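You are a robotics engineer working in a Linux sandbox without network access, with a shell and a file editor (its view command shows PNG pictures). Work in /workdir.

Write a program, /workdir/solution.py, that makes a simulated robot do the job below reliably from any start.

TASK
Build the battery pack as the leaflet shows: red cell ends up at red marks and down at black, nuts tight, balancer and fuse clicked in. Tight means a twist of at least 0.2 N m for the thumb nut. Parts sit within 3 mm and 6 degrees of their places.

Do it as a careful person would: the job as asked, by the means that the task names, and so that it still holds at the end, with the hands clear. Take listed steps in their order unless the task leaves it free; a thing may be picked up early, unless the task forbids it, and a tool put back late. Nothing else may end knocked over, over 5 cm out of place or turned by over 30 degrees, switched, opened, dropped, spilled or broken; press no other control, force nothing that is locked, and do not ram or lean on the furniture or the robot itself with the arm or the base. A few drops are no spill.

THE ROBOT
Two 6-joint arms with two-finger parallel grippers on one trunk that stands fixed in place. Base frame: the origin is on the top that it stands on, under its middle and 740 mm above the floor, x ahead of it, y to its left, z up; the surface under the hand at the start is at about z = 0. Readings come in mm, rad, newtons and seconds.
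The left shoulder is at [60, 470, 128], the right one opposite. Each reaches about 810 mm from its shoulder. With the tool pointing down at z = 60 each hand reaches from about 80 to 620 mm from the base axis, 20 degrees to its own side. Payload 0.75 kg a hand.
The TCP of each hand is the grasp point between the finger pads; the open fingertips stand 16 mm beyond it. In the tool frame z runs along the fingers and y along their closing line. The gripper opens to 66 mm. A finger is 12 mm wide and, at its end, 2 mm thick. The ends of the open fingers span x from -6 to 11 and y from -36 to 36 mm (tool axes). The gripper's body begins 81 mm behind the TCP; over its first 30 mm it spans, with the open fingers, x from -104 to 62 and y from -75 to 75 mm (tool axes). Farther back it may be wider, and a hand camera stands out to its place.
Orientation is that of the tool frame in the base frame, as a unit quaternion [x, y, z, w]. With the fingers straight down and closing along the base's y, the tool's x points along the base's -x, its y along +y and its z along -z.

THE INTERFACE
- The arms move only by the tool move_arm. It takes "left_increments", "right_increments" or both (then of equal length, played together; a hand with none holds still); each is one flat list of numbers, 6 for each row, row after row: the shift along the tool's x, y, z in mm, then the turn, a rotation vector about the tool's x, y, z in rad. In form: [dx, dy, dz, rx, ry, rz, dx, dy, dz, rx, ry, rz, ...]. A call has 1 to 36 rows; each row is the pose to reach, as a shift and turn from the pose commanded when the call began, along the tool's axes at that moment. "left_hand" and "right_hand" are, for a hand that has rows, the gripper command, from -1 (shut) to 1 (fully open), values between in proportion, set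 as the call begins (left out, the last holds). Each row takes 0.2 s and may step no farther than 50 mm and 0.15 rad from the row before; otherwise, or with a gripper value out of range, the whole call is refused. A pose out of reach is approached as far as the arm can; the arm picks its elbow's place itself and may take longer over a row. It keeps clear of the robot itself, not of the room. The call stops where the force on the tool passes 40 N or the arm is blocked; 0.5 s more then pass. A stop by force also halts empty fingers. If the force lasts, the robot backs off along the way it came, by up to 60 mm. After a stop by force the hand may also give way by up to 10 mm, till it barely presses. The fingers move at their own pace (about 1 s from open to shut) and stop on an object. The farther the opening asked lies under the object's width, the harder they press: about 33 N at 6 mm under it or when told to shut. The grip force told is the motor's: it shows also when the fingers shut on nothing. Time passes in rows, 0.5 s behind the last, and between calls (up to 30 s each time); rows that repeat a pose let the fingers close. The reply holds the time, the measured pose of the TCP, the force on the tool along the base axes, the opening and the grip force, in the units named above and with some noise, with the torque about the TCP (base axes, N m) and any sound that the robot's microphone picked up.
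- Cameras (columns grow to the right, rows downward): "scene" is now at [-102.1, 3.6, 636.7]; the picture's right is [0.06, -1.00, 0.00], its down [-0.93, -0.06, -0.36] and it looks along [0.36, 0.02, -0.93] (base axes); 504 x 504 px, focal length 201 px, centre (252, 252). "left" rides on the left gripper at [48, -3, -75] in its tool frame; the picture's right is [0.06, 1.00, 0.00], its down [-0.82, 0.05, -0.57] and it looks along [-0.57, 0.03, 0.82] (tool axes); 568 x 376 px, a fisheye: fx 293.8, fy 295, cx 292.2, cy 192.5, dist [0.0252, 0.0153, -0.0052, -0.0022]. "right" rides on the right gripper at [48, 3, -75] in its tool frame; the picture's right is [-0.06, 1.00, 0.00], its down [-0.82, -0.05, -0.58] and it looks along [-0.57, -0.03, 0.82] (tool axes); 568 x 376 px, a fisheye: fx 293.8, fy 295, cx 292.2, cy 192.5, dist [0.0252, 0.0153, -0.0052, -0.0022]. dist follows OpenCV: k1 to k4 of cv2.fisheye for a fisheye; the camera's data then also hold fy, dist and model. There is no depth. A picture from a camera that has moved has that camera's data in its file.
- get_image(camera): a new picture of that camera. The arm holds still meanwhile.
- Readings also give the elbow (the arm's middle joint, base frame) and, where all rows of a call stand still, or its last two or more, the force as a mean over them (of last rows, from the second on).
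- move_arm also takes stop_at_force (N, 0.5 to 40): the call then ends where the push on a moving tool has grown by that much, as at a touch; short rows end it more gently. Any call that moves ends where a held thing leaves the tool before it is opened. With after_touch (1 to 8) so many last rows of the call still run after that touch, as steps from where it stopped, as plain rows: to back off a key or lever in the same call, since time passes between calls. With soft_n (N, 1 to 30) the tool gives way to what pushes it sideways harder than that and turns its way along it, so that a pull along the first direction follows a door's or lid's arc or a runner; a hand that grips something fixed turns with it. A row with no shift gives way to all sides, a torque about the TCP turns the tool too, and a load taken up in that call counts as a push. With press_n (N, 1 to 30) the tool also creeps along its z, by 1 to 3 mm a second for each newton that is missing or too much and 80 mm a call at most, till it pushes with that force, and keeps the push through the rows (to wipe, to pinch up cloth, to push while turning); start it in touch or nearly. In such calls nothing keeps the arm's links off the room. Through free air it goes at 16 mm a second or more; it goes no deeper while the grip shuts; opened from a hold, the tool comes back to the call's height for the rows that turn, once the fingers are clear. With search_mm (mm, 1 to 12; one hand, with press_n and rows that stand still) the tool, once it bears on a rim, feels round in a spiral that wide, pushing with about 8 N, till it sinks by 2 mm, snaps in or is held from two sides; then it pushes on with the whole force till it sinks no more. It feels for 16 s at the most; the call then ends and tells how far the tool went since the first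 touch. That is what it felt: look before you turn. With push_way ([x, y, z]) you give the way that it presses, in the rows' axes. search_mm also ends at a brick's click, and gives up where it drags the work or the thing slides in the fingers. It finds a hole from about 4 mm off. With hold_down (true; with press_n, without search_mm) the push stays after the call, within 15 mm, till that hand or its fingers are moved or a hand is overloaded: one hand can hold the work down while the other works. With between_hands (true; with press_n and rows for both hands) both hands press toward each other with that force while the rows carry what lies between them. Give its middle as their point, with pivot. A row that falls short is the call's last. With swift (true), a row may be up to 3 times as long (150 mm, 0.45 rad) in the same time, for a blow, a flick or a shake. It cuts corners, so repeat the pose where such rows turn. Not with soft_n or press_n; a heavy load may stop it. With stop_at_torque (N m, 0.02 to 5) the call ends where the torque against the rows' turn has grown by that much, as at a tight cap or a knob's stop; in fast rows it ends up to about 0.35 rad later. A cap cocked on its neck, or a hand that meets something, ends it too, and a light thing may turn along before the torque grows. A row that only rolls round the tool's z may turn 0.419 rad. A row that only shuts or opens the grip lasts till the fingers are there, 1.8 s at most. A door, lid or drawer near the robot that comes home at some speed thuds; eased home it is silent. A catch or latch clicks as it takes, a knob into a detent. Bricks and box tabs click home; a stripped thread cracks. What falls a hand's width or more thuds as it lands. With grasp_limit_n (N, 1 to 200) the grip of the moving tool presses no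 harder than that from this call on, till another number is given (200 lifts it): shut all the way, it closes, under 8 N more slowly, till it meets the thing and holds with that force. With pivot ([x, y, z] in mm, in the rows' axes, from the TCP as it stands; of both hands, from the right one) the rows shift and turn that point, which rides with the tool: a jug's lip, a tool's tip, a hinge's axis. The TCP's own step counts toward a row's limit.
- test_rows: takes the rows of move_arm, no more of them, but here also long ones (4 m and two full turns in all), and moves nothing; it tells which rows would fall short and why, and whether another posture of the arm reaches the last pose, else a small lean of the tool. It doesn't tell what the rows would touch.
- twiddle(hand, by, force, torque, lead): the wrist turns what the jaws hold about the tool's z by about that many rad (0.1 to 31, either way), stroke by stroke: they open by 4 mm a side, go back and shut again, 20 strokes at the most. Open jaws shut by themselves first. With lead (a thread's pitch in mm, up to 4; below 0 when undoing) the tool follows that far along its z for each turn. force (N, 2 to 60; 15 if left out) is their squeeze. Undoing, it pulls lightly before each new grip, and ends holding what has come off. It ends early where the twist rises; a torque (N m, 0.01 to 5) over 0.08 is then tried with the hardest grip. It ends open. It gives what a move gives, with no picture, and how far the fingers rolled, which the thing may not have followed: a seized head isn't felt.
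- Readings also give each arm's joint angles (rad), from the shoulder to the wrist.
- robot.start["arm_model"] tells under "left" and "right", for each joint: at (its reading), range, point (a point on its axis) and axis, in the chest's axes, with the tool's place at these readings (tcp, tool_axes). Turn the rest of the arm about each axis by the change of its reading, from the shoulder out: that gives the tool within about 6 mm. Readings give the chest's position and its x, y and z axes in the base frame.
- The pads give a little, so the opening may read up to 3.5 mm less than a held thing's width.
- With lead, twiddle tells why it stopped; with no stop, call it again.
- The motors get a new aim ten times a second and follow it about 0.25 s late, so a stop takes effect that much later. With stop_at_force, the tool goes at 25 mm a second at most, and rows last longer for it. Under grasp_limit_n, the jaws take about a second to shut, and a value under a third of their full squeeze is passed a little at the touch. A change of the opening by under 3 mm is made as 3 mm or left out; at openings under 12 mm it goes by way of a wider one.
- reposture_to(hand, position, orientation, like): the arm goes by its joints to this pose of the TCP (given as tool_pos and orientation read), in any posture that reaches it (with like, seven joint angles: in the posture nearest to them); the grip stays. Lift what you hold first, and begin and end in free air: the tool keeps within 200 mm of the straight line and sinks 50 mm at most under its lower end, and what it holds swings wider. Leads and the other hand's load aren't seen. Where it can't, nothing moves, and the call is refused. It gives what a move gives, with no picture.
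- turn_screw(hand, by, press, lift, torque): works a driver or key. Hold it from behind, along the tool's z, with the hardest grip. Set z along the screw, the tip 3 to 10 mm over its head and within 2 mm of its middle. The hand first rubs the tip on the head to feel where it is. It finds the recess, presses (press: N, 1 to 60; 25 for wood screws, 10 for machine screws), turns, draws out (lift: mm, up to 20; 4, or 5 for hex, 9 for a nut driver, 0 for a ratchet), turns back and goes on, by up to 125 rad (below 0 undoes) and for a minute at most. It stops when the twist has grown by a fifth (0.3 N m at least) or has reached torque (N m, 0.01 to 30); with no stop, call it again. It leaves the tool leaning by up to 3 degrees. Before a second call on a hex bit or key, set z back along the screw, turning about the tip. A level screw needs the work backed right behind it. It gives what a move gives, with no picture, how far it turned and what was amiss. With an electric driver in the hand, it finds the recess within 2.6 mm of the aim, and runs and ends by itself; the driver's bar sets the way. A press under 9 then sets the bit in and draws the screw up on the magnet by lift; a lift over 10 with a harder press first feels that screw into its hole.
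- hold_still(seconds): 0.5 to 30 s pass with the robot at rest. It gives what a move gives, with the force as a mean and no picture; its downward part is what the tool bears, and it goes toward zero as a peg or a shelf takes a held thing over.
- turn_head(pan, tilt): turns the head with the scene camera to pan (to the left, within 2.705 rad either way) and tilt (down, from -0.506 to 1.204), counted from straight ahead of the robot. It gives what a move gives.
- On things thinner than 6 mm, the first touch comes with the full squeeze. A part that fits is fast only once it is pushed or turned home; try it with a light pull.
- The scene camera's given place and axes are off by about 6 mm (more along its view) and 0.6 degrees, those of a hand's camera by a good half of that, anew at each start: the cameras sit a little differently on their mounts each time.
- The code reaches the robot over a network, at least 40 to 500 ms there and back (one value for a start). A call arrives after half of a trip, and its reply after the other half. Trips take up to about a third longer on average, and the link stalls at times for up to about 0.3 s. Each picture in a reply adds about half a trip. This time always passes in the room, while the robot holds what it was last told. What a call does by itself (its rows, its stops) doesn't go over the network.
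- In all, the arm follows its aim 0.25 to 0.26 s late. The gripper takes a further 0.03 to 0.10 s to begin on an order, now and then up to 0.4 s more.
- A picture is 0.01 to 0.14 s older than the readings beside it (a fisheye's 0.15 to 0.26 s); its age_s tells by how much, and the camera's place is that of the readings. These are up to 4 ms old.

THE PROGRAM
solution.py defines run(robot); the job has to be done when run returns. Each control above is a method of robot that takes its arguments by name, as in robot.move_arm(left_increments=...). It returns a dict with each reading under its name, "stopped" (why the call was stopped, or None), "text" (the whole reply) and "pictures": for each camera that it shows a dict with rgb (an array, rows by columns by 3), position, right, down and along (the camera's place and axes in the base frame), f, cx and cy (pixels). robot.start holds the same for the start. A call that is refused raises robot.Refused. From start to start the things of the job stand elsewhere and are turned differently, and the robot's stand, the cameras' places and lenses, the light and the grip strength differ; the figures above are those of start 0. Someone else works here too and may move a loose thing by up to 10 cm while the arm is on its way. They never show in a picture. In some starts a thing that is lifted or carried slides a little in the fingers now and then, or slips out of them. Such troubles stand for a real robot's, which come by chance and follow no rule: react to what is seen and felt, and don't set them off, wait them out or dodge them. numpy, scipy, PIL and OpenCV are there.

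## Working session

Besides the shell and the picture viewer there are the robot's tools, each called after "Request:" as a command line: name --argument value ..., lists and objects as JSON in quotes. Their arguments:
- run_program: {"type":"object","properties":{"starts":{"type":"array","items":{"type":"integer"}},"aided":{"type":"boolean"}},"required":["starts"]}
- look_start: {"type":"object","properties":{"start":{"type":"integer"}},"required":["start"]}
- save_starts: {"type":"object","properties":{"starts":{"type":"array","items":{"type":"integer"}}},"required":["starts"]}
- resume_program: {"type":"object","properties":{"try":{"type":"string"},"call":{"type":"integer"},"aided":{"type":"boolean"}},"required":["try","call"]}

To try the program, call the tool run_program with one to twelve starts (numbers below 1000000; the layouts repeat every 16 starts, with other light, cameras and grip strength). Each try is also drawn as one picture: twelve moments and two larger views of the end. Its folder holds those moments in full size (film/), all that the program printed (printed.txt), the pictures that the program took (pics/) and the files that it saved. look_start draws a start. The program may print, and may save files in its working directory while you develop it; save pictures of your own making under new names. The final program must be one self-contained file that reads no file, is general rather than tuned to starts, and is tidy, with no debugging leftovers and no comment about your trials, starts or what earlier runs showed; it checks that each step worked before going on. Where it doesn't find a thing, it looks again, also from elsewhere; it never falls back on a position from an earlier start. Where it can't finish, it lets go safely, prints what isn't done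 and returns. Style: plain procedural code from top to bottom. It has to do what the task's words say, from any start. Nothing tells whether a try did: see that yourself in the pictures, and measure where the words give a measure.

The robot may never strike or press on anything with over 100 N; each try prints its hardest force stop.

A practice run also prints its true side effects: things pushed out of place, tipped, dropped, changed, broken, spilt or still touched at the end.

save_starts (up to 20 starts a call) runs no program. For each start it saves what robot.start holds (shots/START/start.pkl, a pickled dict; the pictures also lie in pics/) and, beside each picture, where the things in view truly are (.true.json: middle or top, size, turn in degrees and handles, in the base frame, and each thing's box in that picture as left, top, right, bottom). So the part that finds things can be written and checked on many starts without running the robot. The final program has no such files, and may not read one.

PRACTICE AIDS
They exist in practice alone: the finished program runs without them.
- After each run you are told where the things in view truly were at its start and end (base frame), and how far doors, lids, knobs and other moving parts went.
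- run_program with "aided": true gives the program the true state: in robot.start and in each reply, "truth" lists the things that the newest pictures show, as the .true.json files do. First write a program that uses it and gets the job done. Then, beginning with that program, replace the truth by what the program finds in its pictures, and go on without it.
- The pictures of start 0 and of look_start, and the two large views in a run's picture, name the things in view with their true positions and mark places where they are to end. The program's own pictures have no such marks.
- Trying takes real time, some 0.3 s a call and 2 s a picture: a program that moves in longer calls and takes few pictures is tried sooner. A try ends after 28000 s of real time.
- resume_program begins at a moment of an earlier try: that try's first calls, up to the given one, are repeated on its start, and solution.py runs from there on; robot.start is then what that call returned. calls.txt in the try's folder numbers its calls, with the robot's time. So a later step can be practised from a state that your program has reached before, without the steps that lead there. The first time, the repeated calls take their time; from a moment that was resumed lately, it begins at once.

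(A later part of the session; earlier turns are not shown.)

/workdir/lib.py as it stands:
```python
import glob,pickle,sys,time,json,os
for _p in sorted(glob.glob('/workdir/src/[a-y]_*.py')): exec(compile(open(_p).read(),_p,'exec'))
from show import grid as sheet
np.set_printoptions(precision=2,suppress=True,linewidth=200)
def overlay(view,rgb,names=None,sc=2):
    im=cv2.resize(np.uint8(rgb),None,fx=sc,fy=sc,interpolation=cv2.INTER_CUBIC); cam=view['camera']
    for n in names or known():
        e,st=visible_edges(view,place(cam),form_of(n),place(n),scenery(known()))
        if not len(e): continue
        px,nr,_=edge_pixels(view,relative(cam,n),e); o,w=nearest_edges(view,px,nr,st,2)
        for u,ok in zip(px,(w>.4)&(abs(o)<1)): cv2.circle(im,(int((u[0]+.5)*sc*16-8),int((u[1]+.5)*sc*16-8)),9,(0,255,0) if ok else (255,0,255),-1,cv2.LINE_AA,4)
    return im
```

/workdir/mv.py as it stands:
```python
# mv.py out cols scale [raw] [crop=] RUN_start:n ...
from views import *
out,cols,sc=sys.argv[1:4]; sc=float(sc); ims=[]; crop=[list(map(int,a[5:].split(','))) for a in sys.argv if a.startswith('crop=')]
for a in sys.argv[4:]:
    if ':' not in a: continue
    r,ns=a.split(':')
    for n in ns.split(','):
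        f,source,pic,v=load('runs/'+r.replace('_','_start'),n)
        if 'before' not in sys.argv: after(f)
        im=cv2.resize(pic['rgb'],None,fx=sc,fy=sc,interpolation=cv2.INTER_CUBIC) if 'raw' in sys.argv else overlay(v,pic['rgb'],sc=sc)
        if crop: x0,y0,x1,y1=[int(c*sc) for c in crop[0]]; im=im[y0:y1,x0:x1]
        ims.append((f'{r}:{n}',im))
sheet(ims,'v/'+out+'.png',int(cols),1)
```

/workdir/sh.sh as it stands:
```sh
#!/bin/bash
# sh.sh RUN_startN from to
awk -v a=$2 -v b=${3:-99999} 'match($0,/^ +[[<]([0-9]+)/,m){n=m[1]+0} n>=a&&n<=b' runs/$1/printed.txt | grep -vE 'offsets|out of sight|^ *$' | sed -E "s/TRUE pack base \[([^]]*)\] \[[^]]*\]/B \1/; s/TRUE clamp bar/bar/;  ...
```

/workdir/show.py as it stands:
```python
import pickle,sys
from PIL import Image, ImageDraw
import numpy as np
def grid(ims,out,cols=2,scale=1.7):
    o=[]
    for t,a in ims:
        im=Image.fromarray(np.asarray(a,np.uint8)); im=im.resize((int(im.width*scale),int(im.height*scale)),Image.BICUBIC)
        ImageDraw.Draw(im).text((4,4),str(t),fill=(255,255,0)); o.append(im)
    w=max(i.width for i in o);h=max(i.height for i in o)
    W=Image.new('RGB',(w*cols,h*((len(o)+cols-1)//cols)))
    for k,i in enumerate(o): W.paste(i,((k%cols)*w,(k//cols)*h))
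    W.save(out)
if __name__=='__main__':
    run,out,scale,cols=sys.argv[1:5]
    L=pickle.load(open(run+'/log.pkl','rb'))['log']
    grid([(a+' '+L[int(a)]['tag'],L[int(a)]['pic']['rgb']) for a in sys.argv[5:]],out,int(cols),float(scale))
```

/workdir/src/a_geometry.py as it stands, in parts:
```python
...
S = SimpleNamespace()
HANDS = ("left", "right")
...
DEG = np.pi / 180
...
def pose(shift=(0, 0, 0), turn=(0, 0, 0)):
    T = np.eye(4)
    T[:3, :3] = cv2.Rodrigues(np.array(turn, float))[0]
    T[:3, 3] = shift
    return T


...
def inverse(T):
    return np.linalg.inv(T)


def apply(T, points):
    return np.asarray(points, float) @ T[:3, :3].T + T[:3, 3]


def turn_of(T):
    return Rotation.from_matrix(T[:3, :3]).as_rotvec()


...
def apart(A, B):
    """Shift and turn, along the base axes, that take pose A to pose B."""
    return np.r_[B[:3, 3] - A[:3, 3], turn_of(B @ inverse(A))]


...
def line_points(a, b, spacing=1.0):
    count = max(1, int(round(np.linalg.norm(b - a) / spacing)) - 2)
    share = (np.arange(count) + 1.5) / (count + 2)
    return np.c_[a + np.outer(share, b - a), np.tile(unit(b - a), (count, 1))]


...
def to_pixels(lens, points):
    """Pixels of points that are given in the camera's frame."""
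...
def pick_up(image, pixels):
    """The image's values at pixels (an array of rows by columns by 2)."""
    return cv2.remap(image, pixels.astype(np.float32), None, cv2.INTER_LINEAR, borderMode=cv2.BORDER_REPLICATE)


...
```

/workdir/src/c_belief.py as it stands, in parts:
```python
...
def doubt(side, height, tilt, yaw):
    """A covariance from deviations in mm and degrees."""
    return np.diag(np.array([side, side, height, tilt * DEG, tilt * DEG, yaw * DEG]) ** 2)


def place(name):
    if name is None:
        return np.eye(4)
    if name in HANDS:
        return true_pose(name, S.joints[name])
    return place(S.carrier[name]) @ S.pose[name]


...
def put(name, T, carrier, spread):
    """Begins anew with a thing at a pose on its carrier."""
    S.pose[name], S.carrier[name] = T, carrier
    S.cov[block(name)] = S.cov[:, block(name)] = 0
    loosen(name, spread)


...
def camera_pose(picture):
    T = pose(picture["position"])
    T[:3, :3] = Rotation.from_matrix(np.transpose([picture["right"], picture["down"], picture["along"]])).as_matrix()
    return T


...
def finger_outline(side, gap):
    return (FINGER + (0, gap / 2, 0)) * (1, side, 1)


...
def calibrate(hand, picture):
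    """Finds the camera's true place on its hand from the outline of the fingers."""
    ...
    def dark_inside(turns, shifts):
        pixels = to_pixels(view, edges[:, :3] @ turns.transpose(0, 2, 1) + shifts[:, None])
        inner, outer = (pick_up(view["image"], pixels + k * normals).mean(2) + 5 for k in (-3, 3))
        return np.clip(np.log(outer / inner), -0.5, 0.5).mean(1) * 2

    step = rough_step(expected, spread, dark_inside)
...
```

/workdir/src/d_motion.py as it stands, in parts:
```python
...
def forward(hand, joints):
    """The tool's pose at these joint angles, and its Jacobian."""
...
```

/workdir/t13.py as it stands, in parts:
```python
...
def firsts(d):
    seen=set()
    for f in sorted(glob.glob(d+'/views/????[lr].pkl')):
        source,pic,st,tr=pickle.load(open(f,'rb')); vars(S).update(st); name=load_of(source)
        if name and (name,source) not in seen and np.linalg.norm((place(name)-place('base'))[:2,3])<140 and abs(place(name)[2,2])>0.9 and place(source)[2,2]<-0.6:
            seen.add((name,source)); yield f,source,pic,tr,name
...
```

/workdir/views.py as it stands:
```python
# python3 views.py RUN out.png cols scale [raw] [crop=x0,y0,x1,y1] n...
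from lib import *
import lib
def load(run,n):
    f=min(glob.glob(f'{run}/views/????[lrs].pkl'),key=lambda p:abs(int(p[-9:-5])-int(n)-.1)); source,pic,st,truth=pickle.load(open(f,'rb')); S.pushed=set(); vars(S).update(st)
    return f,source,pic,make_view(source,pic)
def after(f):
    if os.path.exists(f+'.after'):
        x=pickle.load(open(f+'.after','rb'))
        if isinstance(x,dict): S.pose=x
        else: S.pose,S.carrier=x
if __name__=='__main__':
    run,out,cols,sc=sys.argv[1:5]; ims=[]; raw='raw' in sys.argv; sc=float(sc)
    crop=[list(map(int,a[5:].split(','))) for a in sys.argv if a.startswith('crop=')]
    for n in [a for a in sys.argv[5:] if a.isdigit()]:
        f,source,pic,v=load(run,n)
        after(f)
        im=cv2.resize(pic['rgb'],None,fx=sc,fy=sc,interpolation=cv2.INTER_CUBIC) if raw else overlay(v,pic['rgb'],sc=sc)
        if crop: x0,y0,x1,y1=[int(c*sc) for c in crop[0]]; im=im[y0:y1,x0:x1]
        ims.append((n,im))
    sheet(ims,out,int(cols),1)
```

```bash
cd /workdir; grep -aE "^Setback" runs/030_*/printed.txt | sed -E 's/runs.//; s/.printed.txt:Setback://' | cut -c1-80 | uniq -c | awk '{printf "%s | ", $0} NR%2==0{print ""}' | sed -E 's/ +/ /g'; echo; W=170 ./sh.sh 030_start40 178 223 | head -90
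```

```text
 3 030_start40 stopped in row 3 (left hand): the force on the tool passed its limit | 2 030_start40 no grip gets the frame to its place | 
 1 030_start40 stopped in row 3 (left hand): the force on the tool passed its limit | 1 030_start40 no grip gets the frame to its place | 
 1 030_start40 stopped in row 3 (left hand): the force on the tool passed its limit | 2 030_start42 the cell 3 doesn't go in | 
 3 030_start42 the pack isn't where it was | 3 030_start42 the cell 3 doesn't go in | 
 1 030_start43 the link 1 isn't where it was | 2 030_start45 the fingers are off the nut 2 | 
 1 030_start49 the cell 6 slipped out | 1 030_start50 the link 1 isn't where it was | 
 1 030_start51 the fingers are off the nut 2 | 1 030_start51 the nut 2 isn't on its stud | 
 2 030_start51 the fingers are off the nut 1 | 
 [178] l r2 t=344 p=[6.5, 218.1, 37.1] F=[-0.4, 5.5, -0.5] gap=49.8 
 [179] l r6 t=345.8 p=[5.5, 217.3, 15.4] F=[3.1, 7.7, 33.2] gap=48.7 
 [180] l r3 t=346.9 p=[5.8, 217.3, 15.5] F=[1.1, 0.4, 5.1] gap=49.3 stopped in row 3 (left hand): the force on the tool passed its limit at 54 N (the readings are from af
Setback: stopped in row 3 (left hand): the force on the tool passed its limit at 54 N (the readings are from after the stop); the commanded pose is now the measured one
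 [181] l r10 {h: 0.463} t=349.7 p=[5.9, 214.5, 170.1] F=[-2.2, -0.5, -6.1] gap=49.8 stops so far: 1, the hardest at 54 N
 <182> frame: 0.99 step [ 1.6 4.1 0.4 0.5 -0.2 -0.2] 
 [183] l r8 t=352.6 p=[6.4, 217, 75] F=[0, -1.1, 3] gap=49.8 stops so far: 1, the hardest at 54 N
 <184> frame: 0.97 step [-0.5 -1.4 -0.7 -0.3 0.1 0.1] 
 [185] l r4 t=354.6 p=[7.1, 218.8, 36.9] F=[1.4, -1.1, 3.7] gap=49.8 stops so far: 1, the hardest at 54 N
 <186> frame: 0.96 step [-0.4 -1.1 -0.1 -0.2 0.1 0.1] 
 [187] l r2 t=355.9 p=[6, 218.5, 36.3] F=[-0.2, -1, 2.7] gap=49.8 stops so far: 1, the hardest at 54 N
 [188] l r6 t=357.7 p=[5.9, 219.3, 15.4] F=[2.8, 6, 29.1] gap=49 stops so far: 1, the hardest at 54 N
 [189] l r3 t=358.8 p=[6, 219.3, 15.5] F=[0, 0.2, 4] gap=49.3 stopped in row 3 (left hand): the force on the tool passed its limit at 52 N (the readings are from after th
Setback: stopped in row 3 (left hand): the force on the tool passed its limit at 52 N (the readings are from after the stop); the commanded pose is now the measured one
 [190] l r10 {h: 0.463} t=361.6 p=[7.8, 219.6, 178.6] F=[-2, 1.3, -5] gap=49.8 stops so far: 2, the hardest at 54 N
 <191> frame: 0.98 step [ 0.4 -3.2 -8.4 -0.4 -0.2 0.4] 
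 [192] l r8 t=364.5 p=[10.1, 219.9, 77.5] F=[1.3, -1.2, 3.8] gap=49.8 stops so far: 2, the hardest at 54 N
 <193> frame: 0.97 step [-2.1 -1.9 -0.7 -0.2 -0.1 -0.1] 
 [194] l r4 t=366.5 p=[8, 218.3, 37.3] F=[1, -1.2, 4.3] gap=49.8 stops so far: 2, the hardest at 54 N
 <195> frame: 0.96 step [-1.1 -1. -0.3 -0. -0.1 0.1] 
 [196] l r2 t=367.8 p=[6.7, 219, 35.6] F=[1.1, -1.1, 2.8] gap=49.8 stops so far: 2, the hardest at 54 N
 [197] l r6 t=369.6 p=[5.1, 219.1, 15.4] F=[2.4, 7.1, 27] gap=49.6 stops so far: 2, the hardest at 54 N
 [198] l r3 t=370.6 p=[5, 219, 15.4] F=[0.9, -0.3, 3.3] gap=49.8 stopped in row 3 (left hand): the force on the tool passed its limit at 54 N (the readings are from after
Setback: stopped in row 3 (left hand): the force on the tool passed its limit at 54 N (the readings are from after the stop); the commanded pose is now the measured one
Setback: no grip gets the frame to its place
 [199] l r21 {h: 1.0} t=378 p=[29.6, 224, 142.7] F=[-0.1, -5, 1.1] gap=65.8 stops so far: 3, the hardest at 54 N
 <200> cell tray: 0.97 step [-4.5 2.3 -1.6 0.4 0.6 -0.7] 
 <200> frame: 0.99 step [ 4. -1.9 -0.2 -0.3 0.8 0.4] 
Setback: no grip gets the frame to its place
 [201] l r26 t=387.8 p=[230.5, 378.5, 193.6] F=[-3.9, 0.7, -3.7] gap=65.8 stops so far: 3, the hardest at 54 N
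 <202> frame: 1.00 step [-0.1 0.8 -0.4 -0.1 -0. 0.1] 
 <202> FIND frame 123.6 [ 5.8 220.8 -0.1] 
 [203] l r19 {h: 0.463} t=396.2 p=[9, 218.1, 172.3] F=[2.1, 5.8, -3.3] gap=47.9 stops so far: 3, the hardest at 54 N
 <204> frame: 1.00 step [ 2. -3.3 -10.1 -0.9 -0.9 0.4] 
 [205] l r8 t=398.9 p=[7.1, 219.4, 78.1] F=[1.2, -1.1, 3] gap=47.9 stops so far: 3, the hardest at 54 N
 <206> frame: 0.97 step [-1.6 -1.1 0.4 0. 0.4 -0.1] 
 [207] l r4 t=400.8 p=[5.2, 218.5, 36.4] F=[-2.2, -1.4, 3.8] gap=47.9 stops so far: 3, the hardest at 54 N
 <208> frame: 0.95 step [-0.6 -0. -0. 0. 0.1 0.1] 
 [209] l r2 t=402.2 p=[6.9, 217.1, 35.4] F=[1.5, 6.2, -0.8] gap=47.9 stops so far: 3, the hardest at 54 N
 [210] l r6 t=404 p=[6.5, 216.7, 15.3] F=[-0.5, 6.9, 32.1] gap=47 stops so far: 3, the hardest at 54 N
 [211] l r3 t=405 p=[6.7, 216.7, 15.4] F=[1, -0.1, 4.9] gap=47.6 stopped in row 3 (left hand): the force on the tool passed its limit at 58 N (the readings are from after
Setback: stopped in row 3 (left hand): the force on the tool passed its limit at 58 N (the readings are from after the stop); the commanded pose is now the measured one
Setback: no grip gets the frame to its place
 [212] l r21 {h: 1.0} t=412.6 p=[31.4, 225.1, 146.7] F=[-0.8, -6.2, 1.1] gap=65.8 stops so far: 4, the hardest at 58 N
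 <213> cell tray: 0.98 step [-3.7 0.8 -6.8 0.4 0.6 -0.5] 
 <213> frame: 0.99 step [ 5.1 -2.2 -1.7 -0.4 0.3 0.4] 
 [214] l r18 {h: 0.463} t=418.6 p=[11.3, 215.9, 162.7] F=[1, 2.9, -2.1] gap=48.7 stops so far: 4, the hardest at 58 N
 <215> frame: 0.99 step [-2.4 -1.8 0.8 -0.8 0. 0.3] 
 [216] l r7 t=421.2 p=[7.8, 219.6, 78.6] F=[1.1, -1.3, 4.2] gap=48.7 stops so far: 4, the hardest at 58 N
 <217> frame: 0.98 step [-2.5 -1.7 -0.2 0. 0.1 -0. ] 
 [218] l r4 t=423.2 p=[6.3, 216.6, 37.2] F=[-1.9, 0.4, 4.7] gap=48.7 stops so far: 4, the hardest at 58 N
 <219> frame: 0.96 step [-1.4 -0.3 0. 0.1 -0.1 -0.1] 
 [220] l r2 t=424.9 p=[7.4, 218.1, 37] F=[2.5, 5.5, -0.8] gap=48.7 stops so far: 4, the hardest at 58 N
 [221] l r6 t=426.7 p=[5.9, 219, 15.4] F=[0.8, 4.5, 27.7] gap=49 stops so far: 4, the hardest at 58 N
 [222] l r3 t=427.8 p=[6.1, 219, 15.4] F=[1.1, -0.7, 3.1] gap=48.7 stopped in row 3 (left hand): the force on the tool passed its limit at 54 N (the readings are from aft
Setback: stopped in row 3 (left hand): the force on the tool passed its limit at 54 N (the readings are from after the stop); the commanded pose is now the measured one
Stopped: stopped in row 3 (left hand): the force on the tool passed its limit at 54 N (the readings are from after the stop); the commanded pose is now the measured one. 
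 [223] l r22 t=432.8 p=[232.1, 374.6, 189.6] F=[-5, 1.3, -2.8] gap=48.7 stops so far: 5, the hardest at 58 N
real 1082 calls 223
```

```bash
cd /workdir && export OMP_NUM_THREADS=1; python3 mv.py a 3 1.15 030_40:184,186,202; cat > t33.py <<'E'
from views import *
for run,ns in (('030_start40',(182,184,186)),):
    for n in ns:
        f,source,pic,v=load('runs/'+run,n); after(f); T=place('frame'); H=place('left')
        print(n,'frame',T[:3,3],turn_of(T)/DEG,'hand',H[:3,3],'z',H[:3,2],'read',forward('left',S.joints['left'])[0][:3,3],'off',S.pose['left']/DEG,'j',S.joints['left'])
log=pickle.load(open('runs/030_start40/calls.pkl','rb'))
for n,f,k,o in log:
    if n in(187,188,189): print(n,o['left_tool_pos'],o['left_orientation'],o['left_wrist_torque'],o['left_contact_force'],[t for t in o['truth'] if 'frame' in t['name']])
E
python3 t33.py
```

```text
182 frame [  6.95 221.08  -0.79] [-0.19 -0.01 21.25] hand [  7.5  217.83 178.46] z [-0.01 -0.03 -1.  ] read [  5.9 214.5 170.1] off [-0.93 -1.23 -0.57  0.99  1.46 -1.46] j [ 1.79 -0.32  2.1  -0.02  1.34  0.6 ]
184 frame [  7.   221.15  -0.86] [-0.24 -0.01 21.24] hand [  7.71 218.48  83.63] z [ 0.    0.01 -1.  ] read [  6.4 217.   75. ] off [-0.89 -1.32 -0.6   1.02  1.87 -1.57] j [ 1.79 -0.18  2.31 -0.02  1.02  0.6 ]
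186 frame [  7.06 221.23  -0.94] [-0.31  0.   21.22] hand [  8.45 220.13  45.18] z [ 0.  0. -1.] read [  7.1 218.8  36.9] off [-0.82 -1.4  -0.51  1.    2.05 -1.56] j [ 1.79 -0.1   2.38 -0.02  0.86  0.61]
187 [6.0, 218.5, 36.3] [0.567, 0.824, 0.0, 0.006] [0.09, -0.07, 0.09] [-0.2, -1.0, 2.7] [{'name': 'cell frame', 'centre': [9.0, 228.0, 12.0], 'size': [240.0, 32.0, 24.0], 'yaw': -69.0, 'tilt': 0, 'foot_top_z': [0.0, 24.0]}]
188 [5.9, 219.3, 15.4] [0.569, 0.823, -0.005, 0.007] [0.41, 0.39, -0.32] [2.8, 6.0, 29.1] [{'name': 'cell frame', 'centre': [9.0, 228.0, 12.0], 'size': [240.0, 32.0, 24.0], 'yaw': -69.0, 'tilt': 0, 'foot_top_z': [0.0, 24.0]}]
189 [6.0, 219.3, 15.5] [0.569, 0.822, -0.004, 0.009] [-0.03, 0.24, 0.0] [0.0, 0.2, 4.0] [{'name': 'cell frame', 'centre': [9.0, 228.0, 12.0], 'size': [240.0, 32.0, 24.0], 'yaw': -69.0, 'tilt': 0, 'foot_top_z': [0.0, 24.0]}]
```

View /workdir/v/a.png

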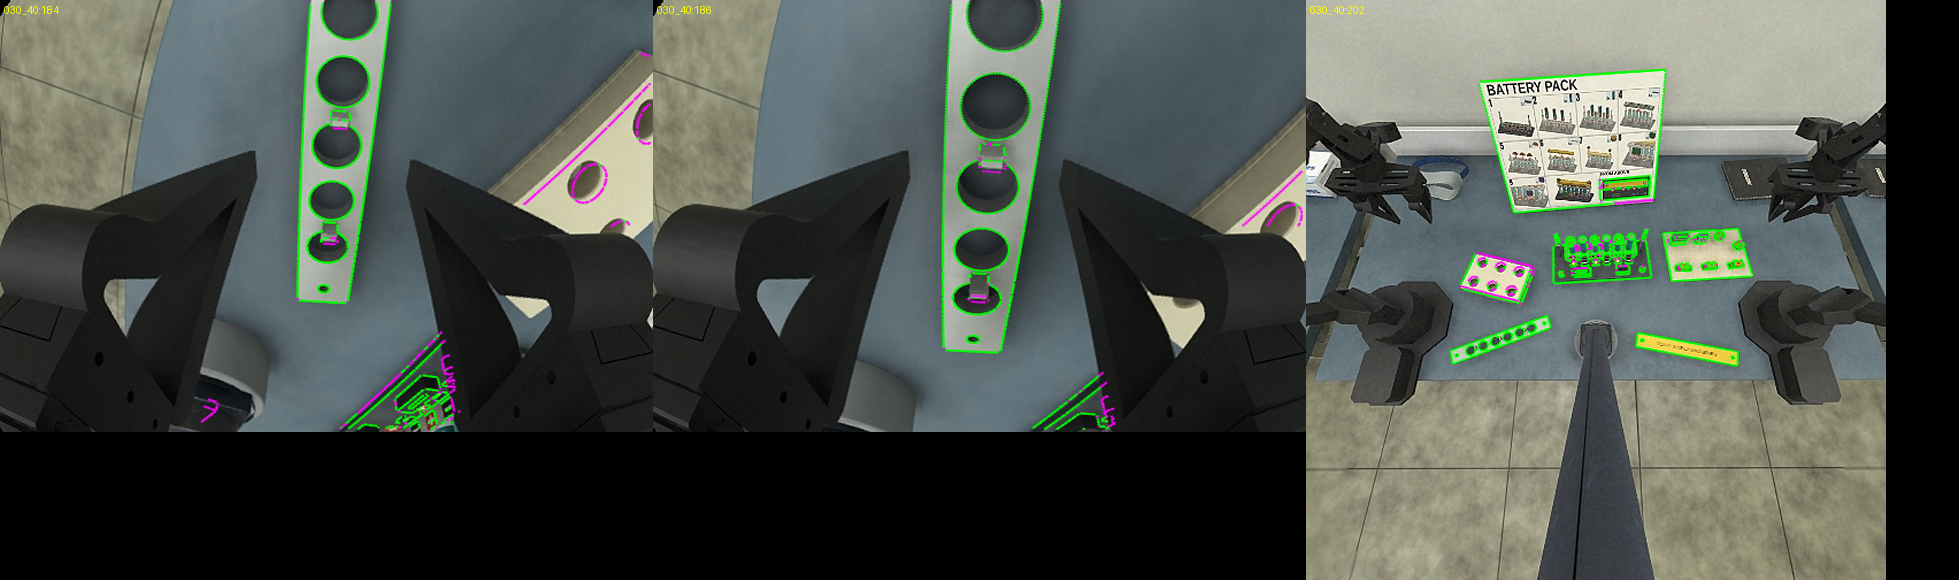

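```bash
cd /workdir && export OMP_NUM_THREADS=1; cat > t33.py <<'E'
from views import *
ims=[]
for run in sorted(glob.glob('runs/030_*')):
    fs=sorted(glob.glob(run+'/views/????[lrs].pkl')); out=run[-2:]
    for h in HANDS:
        src,pic,st,_=pickle.load(open(run+f'/views/0000{h[0]}.pkl','rb')); A=st['pose'][h+' camera']
        B=pickle.load(open(fs[4],'rb'))[2]['pose'][h+' camera']; C=pickle.load(open(fs[-1],'rb'))[2]['pose'][h+' camera']
        out+=f" {h[0]} given {A[:3,3].round(1)} cal {apart(A,B)[:3].round(1)} end {apart(A,C)[:3].round(1)} f {pic['f']:.0f}"
    print(out)
for n in (0,186):
    f,source,pic,v=load('runs/030_start40',n) if n else load('runs/030_start40',3)
    if not n:
        pic=pickle.load(open('runs/030_start40/views/0000l.pkl','rb'))[1]; S.gap['left']=65.9
    after(f); im=cv2.resize(np.uint8(np.clip(pic['rgb']*1.6,0,255)),None,fx=3,fy=3,interpolation=cv2.INTER_CUBIC)
    for side in (1,-1):
        c=finger_outline(side,S.gap['left']); P=np.vstack([line_points(c[i],c[i+1])[:,:3] for i in (0,2,3)])
        for u in to_pixels(pic,apply(inverse(S.pose['left camera']),P)): cv2.circle(im,(int(u[0]*3+1.5),int(u[1]*3+1.5)),1,(255,0,0),-1)
    ims.append((str(n),im[300:900,300:1500]))
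sheet(ims,'v/a.png',1,1)
E
python3 t33.py
```

```text
40 l given [ 44.7  -3.6 -71.5] cal [ 2.6 -3.5  0.1] end [ 2.5 -2.8 -0.7] f 294 r given [ 48.3   2.7 -74.2] cal [-2.8 -0.7  1.8] end [-2.8 -0.6  1.8] f 294
41 l given [ 48.2  -4.1 -75.4] cal [-4.  -0.4  3.3] end [-3.8 -0.4  3.6] f 294 r given [ 48.7   2.8 -73.9] cal [-4.2 -0.7 -1. ] end [-4.1 -0.8 -0.8] f 294
42 l given [ 46.9  -3.1 -75.2] cal [-3.7 -1.5 -0.5] end [-3.7 -1.3 -0.5] f 294 r given [ 48.    2.7 -74.1] cal [-5.7 -3.3  6.5] end [-5.7 -3.3  6.5] f 294
43 l given [ 47.8  -2.2 -75.3] cal [-3.5  0.5  9.5] end [-3.4  0.8  9.7] f 294 r given [ 47.5   2.6 -74.3] cal [-2.6  1.9  0.3] end [-2.4  2.   0.7] f 294
44 l given [ 49.   -3.1 -75.2] cal [-1.6  3.9 -4.3] end [-1.4  4.1 -3.9] f 294 r given [ 48.2   3.4 -74. ] cal [-4.3 -1.2  6.5] end [-4.1 -1.2  6.8] f 294
45 l given [ 49.   -2.7 -75.2] cal [-0.5 -0.2  4. ] end [-0.3 -0.   4.2] f 294 r given [ 48.    3.5 -74.1] cal [ 1.  -1.5 -5.5] end [ 1.3 -1.6 -5.1] f 294
46 l given [ 48.5  -3.5 -75.1] cal [0.5 3.4 4.4] end [0.7 3.6 4.6] f 294 r given [ 48.4   3.3 -74. ] cal [-0.3  1.5 -0.4] end [-0.2  1.5 -0.2] f 294
47 l given [ 48.9  -3.1 -75.2] cal [-2.5  1.  -1.4] end [-2.5  1.2 -1.3] f 294 r given [ 48.    3.5 -73.8] cal [-3.3 -0.2  1.3] end [-3.1 -0.1  1.6] f 294
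48 l given [ 47.4  -2.2 -75.3] cal [ 1.2 -1.3 -1.1] end [ 1.2 -1.2 -1.1] f 294 r given [ 47.4   2.3 -74. ] cal [-2.8 -4.2 -1.6] end [-2.7 -4.2 -1.5] f 294Traceback (most recent call last):
  File "/workdir/t33.py", line 6, in <module>
    src,pic,st,_=pickle.load(open(run+f'/views/0000{h[0]}.pkl','rb')); A=st['pose'][h+' camera']
                             ~~~~^^^^^^^^^^^^^^^^^^^^^^^^^^^^^^^^^^^
FileNotFoundError: [Errno 2] No such file or directory: 'runs/030_start49/views/0000r.pkl'
```

View /workdir/v/a.png

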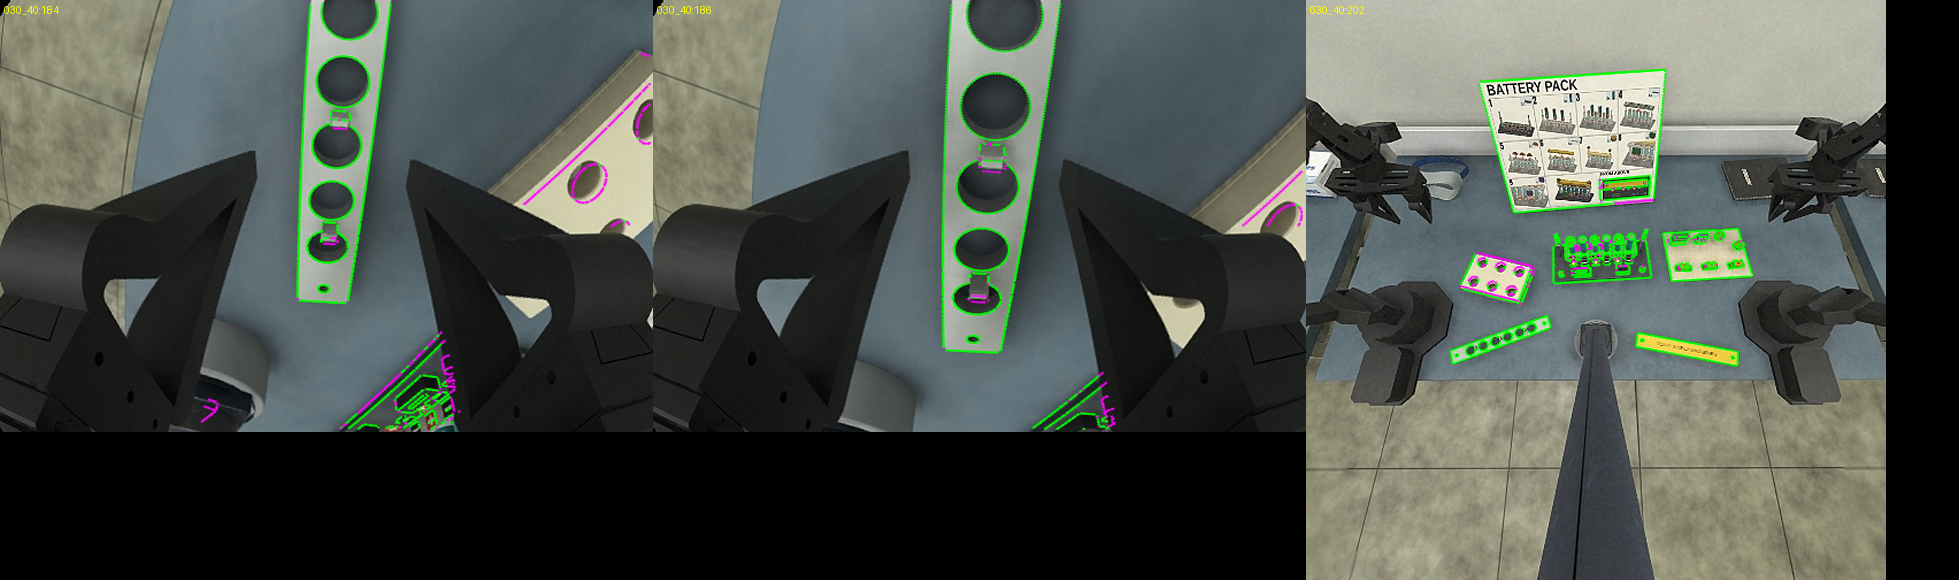

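```bash
cd /workdir && export OMP_NUM_THREADS=1; sed -i "s#for run in sorted(glob.glob('runs/030_\*')):#for run in []:#" t33.py; python3 t33.py; python3 - <<'E'
import pickle,numpy as np
from lib import *
src,pic,st,_=pickle.load(open('runs/030_start40/views/0000l.pkl','rb')); vars(S).update(st)
print('tool',S.arm['left'].tool[:3,3],'at',S.arm['left'].at,'joints',S.joints['left'],'fw',forward('left',S.joints['left'])[0][:3,3],'cam',pic['position'],pic.get('age_s'))
print((inverse(forward('left',S.joints['left'])[0])@camera_pose(pic))[:3,3])
log=pickle.load(open('runs/030_start40/calls.pkl','rb')); o={n:o for n,f,k,o in log}
for n in (182,186):
    src,pic,st,_=pickle.load(open(f'runs/030_start40/views/{n:04d}l.pkl','rb')); vars(S).update(st)
    print((inverse(forward('left',S.joints['left'])[0])@camera_pose(pic))[:3,3], S.pose['left camera'][:3,3])
E
```

```text
tool [348.68  51.04 214.2 ] at [0.97 0.62 0.69 0.   1.86 0.96] joints [0.97 0.63 0.68 0.   1.86 0.96] fw [348.8  51.1 214.4] cam [304.9  46.4 286.2] 0.186
[ 44.87  -3.54 -71.26]
[ 44.42  -2.57 -71.51] [ 47.22  -6.34 -72.02]
[ 44.35  -2.78 -71.59] [ 47.2   -6.33 -72.06]
```

View /workdir/v/a.png

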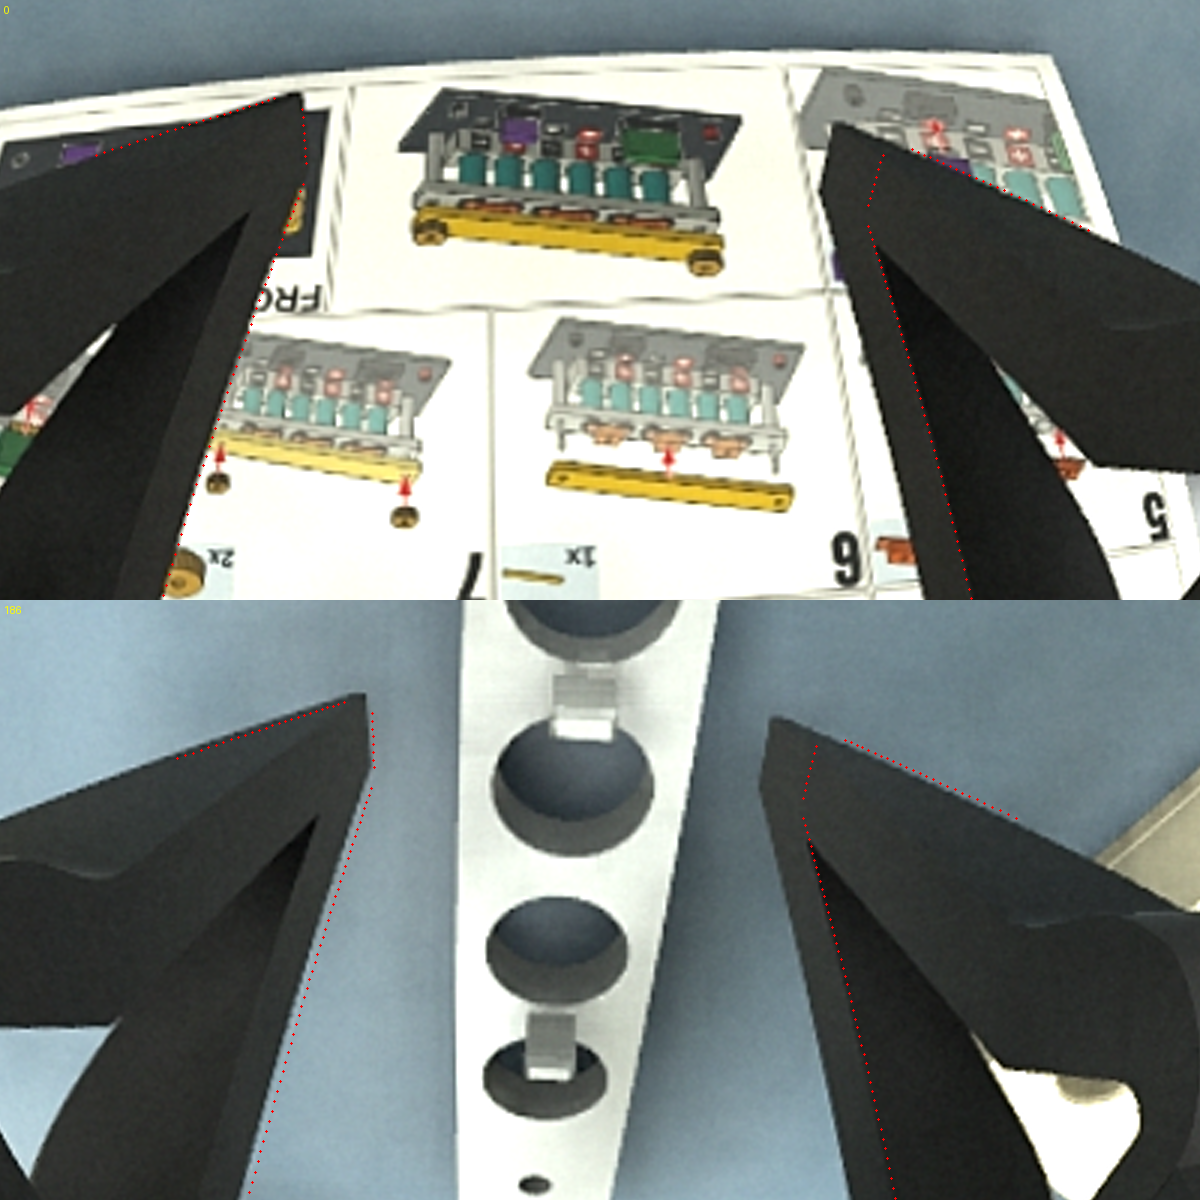

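```bash
cd /workdir && export OMP_NUM_THREADS=1; python3 - <<'E'
def sub(path,a,b,n=1):
    t=open(path).read(); assert t.count(a)==n,(path,a,t.count(a)); open(path,'w').write(t.replace(a,b))
C='src/c_belief.py'
sub(C,'''        inner, outer = (pick_up(view["image"], pixels + k * normals).mean(2) + 5 for k in (-3, 3))
        return np.clip(np.log(outer / inner), -0.5, 0.5).mean(1) * 2
''','''        inner, outer = (pick_up(view["image"], pixels + k * normals).mean(2) + 40 for k in (-3, 3))
        return np.clip(np.log(outer / inner), -0.5, 0.5).mean(1) * 2
''')
E
cat > t34.py <<'E'
from views import *
import lib
_fs=lib.fine_step; L=[]
def fs(*a):
    r=_fs(*a); L.append(r.share); return r
lib.fine_step=fs
def cal(f,h,mount):
    src,pic,st,_=pickle.load(open(f,'rb')); vars(S).update(st); S.pushed=set()
    put(h+' camera',mount,h,doubt(3.5,3.5,.35,.35)); ok=calibrate(h,pic)
    return apart(mount,S.pose[h+' camera'])[:3],L[-1]
bad=0;n=0
for run in sorted(sum([glob.glob(f'runs/{r}_*') for r in sys.argv[1:]],[])):
    first=pickle.load(open(run+'/views/0000l.pkl','rb'))[2]; last=pickle.load(open(sorted(glob.glob(run+'/views/????[lr].pkl'))[6],'rb'))[2]
    for h in HANDS:
        fs_=[]
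        for f in sorted(glob.glob(run+f'/views/????{h[0]}.pkl'))[:4]:
            st=pickle.load(open(f,'rb'))[2]
            if st['gap'][h]>60: fs_.append(f)
        mount=first['pose'][h+' camera']; rs=[cal(f,h,mount) for f in fs_ for _ in range(2)]; used=apart(mount,last['pose'][h+' camera'])[:3]
        med=np.median([r[0] for r in rs],0)
        print(run[5:].replace('start',''),h[0],med.round(1),'used off %.1f'%np.linalg.norm(used-med),' '.join(f'{np.linalg.norm(d-med):.1f}/{100*s:.0f}' for d,s in rs))
E
python3 t34.py 030 > /tmp/c1.txt & python3 t34.py 028 > /tmp/c2.txt; wait; cat /tmp/c1.txt /tmp/c2.txt
```

```text
030_40 l [  6.7   1.7 -11.2] used off 13.0 0.1/88 0.1/88 0.1/98 0.1/98
030_40 r [-2.8 -0.7  1.7] used off 0.1 0.1/93 0.1/93 0.2/98 0.2/98 0.0/95 0.0/95
030_41 l [-4.  -0.4  3.3] used off 0.1 0.0/99 0.0/99 0.0/100 0.0/100 0.0/100 0.0/100
030_41 r [-4.2 -0.7 -0.9] used off 0.1 0.0/99 0.0/99 0.0/99 0.0/99
030_42 l [-3.7 -1.5 -0.6] used off 0.2 0.2/96 0.2/96 0.1/92 0.1/92 0.0/96 0.0/96
030_42 r [-5.7 -3.3  6.4] used off 0.0 0.0/95 0.0/95 0.0/97 0.0/97
030_43 l [-3.5  0.5  9.5] used off 0.2 0.0/95 0.0/95 0.0/94 0.0/94
030_43 r [-2.6  2.   0.3] used off 0.1 0.1/94 0.1/94 0.0/100 0.0/100 0.1/100 0.1/100 0.4/97 0.4/97
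030_44 l [-1.6  3.9 -4.3] used off 0.1 0.1/91 0.1/91 0.1/98 0.1/98
030_44 r [-4.2 -1.1  6.6] used off 0.1 0.1/90 0.1/90 0.0/95 0.0/95 0.1/90 0.1/90
030_45 l [-0.5 -0.2  4. ] used off 0.1 0.0/98 0.0/98 0.0/100 0.0/100 0.1/98 0.1/98
030_45 r [ 1.1 -1.5 -5.7] used off 0.2 0.2/97 0.2/97 0.1/100 0.1/100 0.2/94 0.2/94 0.2/87 0.2/87
030_46 l [0.5 3.4 4.3] used off 0.0 0.1/94 0.1/94 0.1/91 0.1/91
030_46 r [-0.3  1.6 -0.5] used off 0.2 0.1/99 0.1/99 0.0/99 0.0/99 0.1/100 0.1/100
030_47 l [-2.5  1.  -1.4] used off 0.1 0.1/100 0.1/100 0.0/100 0.0/100 0.1/99 0.1/99
030_47 r [-3.2 -0.1  0.9] used off 0.4 0.4/94 0.4/94 0.2/97 0.2/97 0.2/95 0.2/95 0.2/94 0.2/94
030_48 l [ 1.2 -1.3 -1.1] used off 0.1 0.0/100 0.0/100 0.0/98 0.0/98 0.0/99 0.0/99
030_48 r [-2.8 -4.3 -1.7] used off 0.1 0.1/95 0.1/95 0.1/95 0.1/95
030_49 l [-4.2  0.9  4.8] used off 6.4 6.4/69 6.4/69 6.4/93 6.4/93 6.4/96 6.4/96 6.4/67 6.4/67
030_49 r [-0.6 -0.6 -3.1] used off 0.1 0.1/97 0.1/97 0.1/100 0.1/100
030_50 l [-0.9 -0.9  5.6] used off 0.1 0.1/97 0.1/97 0.2/98 0.2/98 0.1/98 0.1/98
030_50 r [ 1.8  0.1 -5.1] used off 0.1 0.1/98 0.1/98 0.1/100 0.1/100
030_51 l [-3.7  9.3  5.3] used off 0.2 0.2/99 0.2/99 0.0/98 0.0/98 0.1/95 0.1/95
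030_51 r [-3.1  0.8 -1.5] used off 0.4 0.4/95 0.4/95 0.3/99 0.3/99 0.3/91 0.3/91 0.4/87 0.4/87
028_28 l [-1.6  1.6 -1.2] used off 0.0 0.0/100 0.0/100 0.0/100 0.0/100
028_28 r [-0.1  1.  -0.9] used off 0.1 0.1/99 0.1/99 0.1/100 0.1/100 0.1/98 0.1/98 0.3/100 0.3/100
028_29 l [-1.7 -2.9 -4.4] used off 0.1 0.1/98 0.1/98 0.2/100 0.2/100 0.1/100 0.1/100
028_29 r [ 2.3 -1.8 -5.6] used off 0.3 0.3/96 0.3/96 0.1/99 0.1/99 0.5/95 0.5/95 0.3/87 0.3/87
028_30 l [-5.9  0.   0.8] used off 0.0 0.0/96 0.0/96 0.0/99 0.0/99
028_30 r [-4.7 -0.1  2.7] used off 0.1 0.1/95 0.1/95 0.1/95 0.1/95 0.1/96 0.1/96
028_31 l [-4.3  1.5 -1.2] used off 0.0 0.0/100 0.0/100 0.1/100 0.1/100 0.1/98 0.1/98
028_31 r [0.2 0.6 3.1] used off 0.0 0.0/96 0.0/96 0.0/99 0.0/99
028_32 l [1.  0.5 2.1] used off 0.1 0.1/99 0.1/99 0.0/98 0.0/98 0.0/98 0.0/98
028_32 r [-0.8  3.1  4.2] used off 0.1 0.1/98 0.1/98 0.1/99 0.1/99
028_33 l [-5.2 -6.9  2.2] used off 0.1 0.1/98 0.1/98 0.0/97 0.0/97 0.0/100 0.0/100
028_33 r [ 4.5  0.3 -5.2] used off 0.0 0.0/100 0.0/100 0.0/100 0.0/100
028_34 l [3.1 1.2 2. ] used off 0.1 0.0/98 0.0/98 0.1/100 0.1/100 0.1/100 0.1/100
028_34 r [-0.8  0.8 -1.4] used off 0.1 0.1/96 0.1/96 0.1/97 0.1/97
028_35 l [-2.1 -4.  -0.8] used off 0.1 0.0/98 0.0/98 0.0/100 0.0/100 0.1/100 0.1/100
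028_35 r [-2.4  2.6  1.4] used off 0.3 0.3/97 0.3/97 0.2/97 0.2/97 0.3/90 0.3/90 0.3/90 0.3/90
028_36 l [-0.5 -3.5  4.8] used off 0.1 0.1/98 0.1/98 0.0/99 0.0/99 0.1/94 0.1/94
028_36 r [-8.1 -2.5 -1. ] used off 0.2 0.2/99 0.2/99 0.2/95 0.2/95 0.1/91 0.1/91 0.1/96 0.1/96
028_37 l [-2.1 -0.6 -3.4] used off 0.1 0.0/98 0.0/98 0.0/99 0.0/99 0.0/100 0.0/100
028_37 r [-1.2 -3.6 -4.6] used off 0.3 0.3/97 0.3/97 0.2/99 0.2/99 0.2/92 0.2/92 0.2/87 0.2/87
028_38 l [-4.   0.8 -2.1] used off 0.1 0.1/100 0.1/100 0.0/99 0.0/99 0.3/98 0.3/98
028_38 r [-2.4  3.  -3.9] used off 0.1 0.1/100 0.1/100 0.1/100 0.1/100
028_39 l [ 9.7 -2.4 -6. ] used off 0.1 0.1/97 0.1/97 0.1/100 0.1/100 0.1/100 0.1/100
028_39 r [-0.1 -0.7 -2.4] used off 0.1 0.0/93 0.0/93 0.0/100 0.0/100
```

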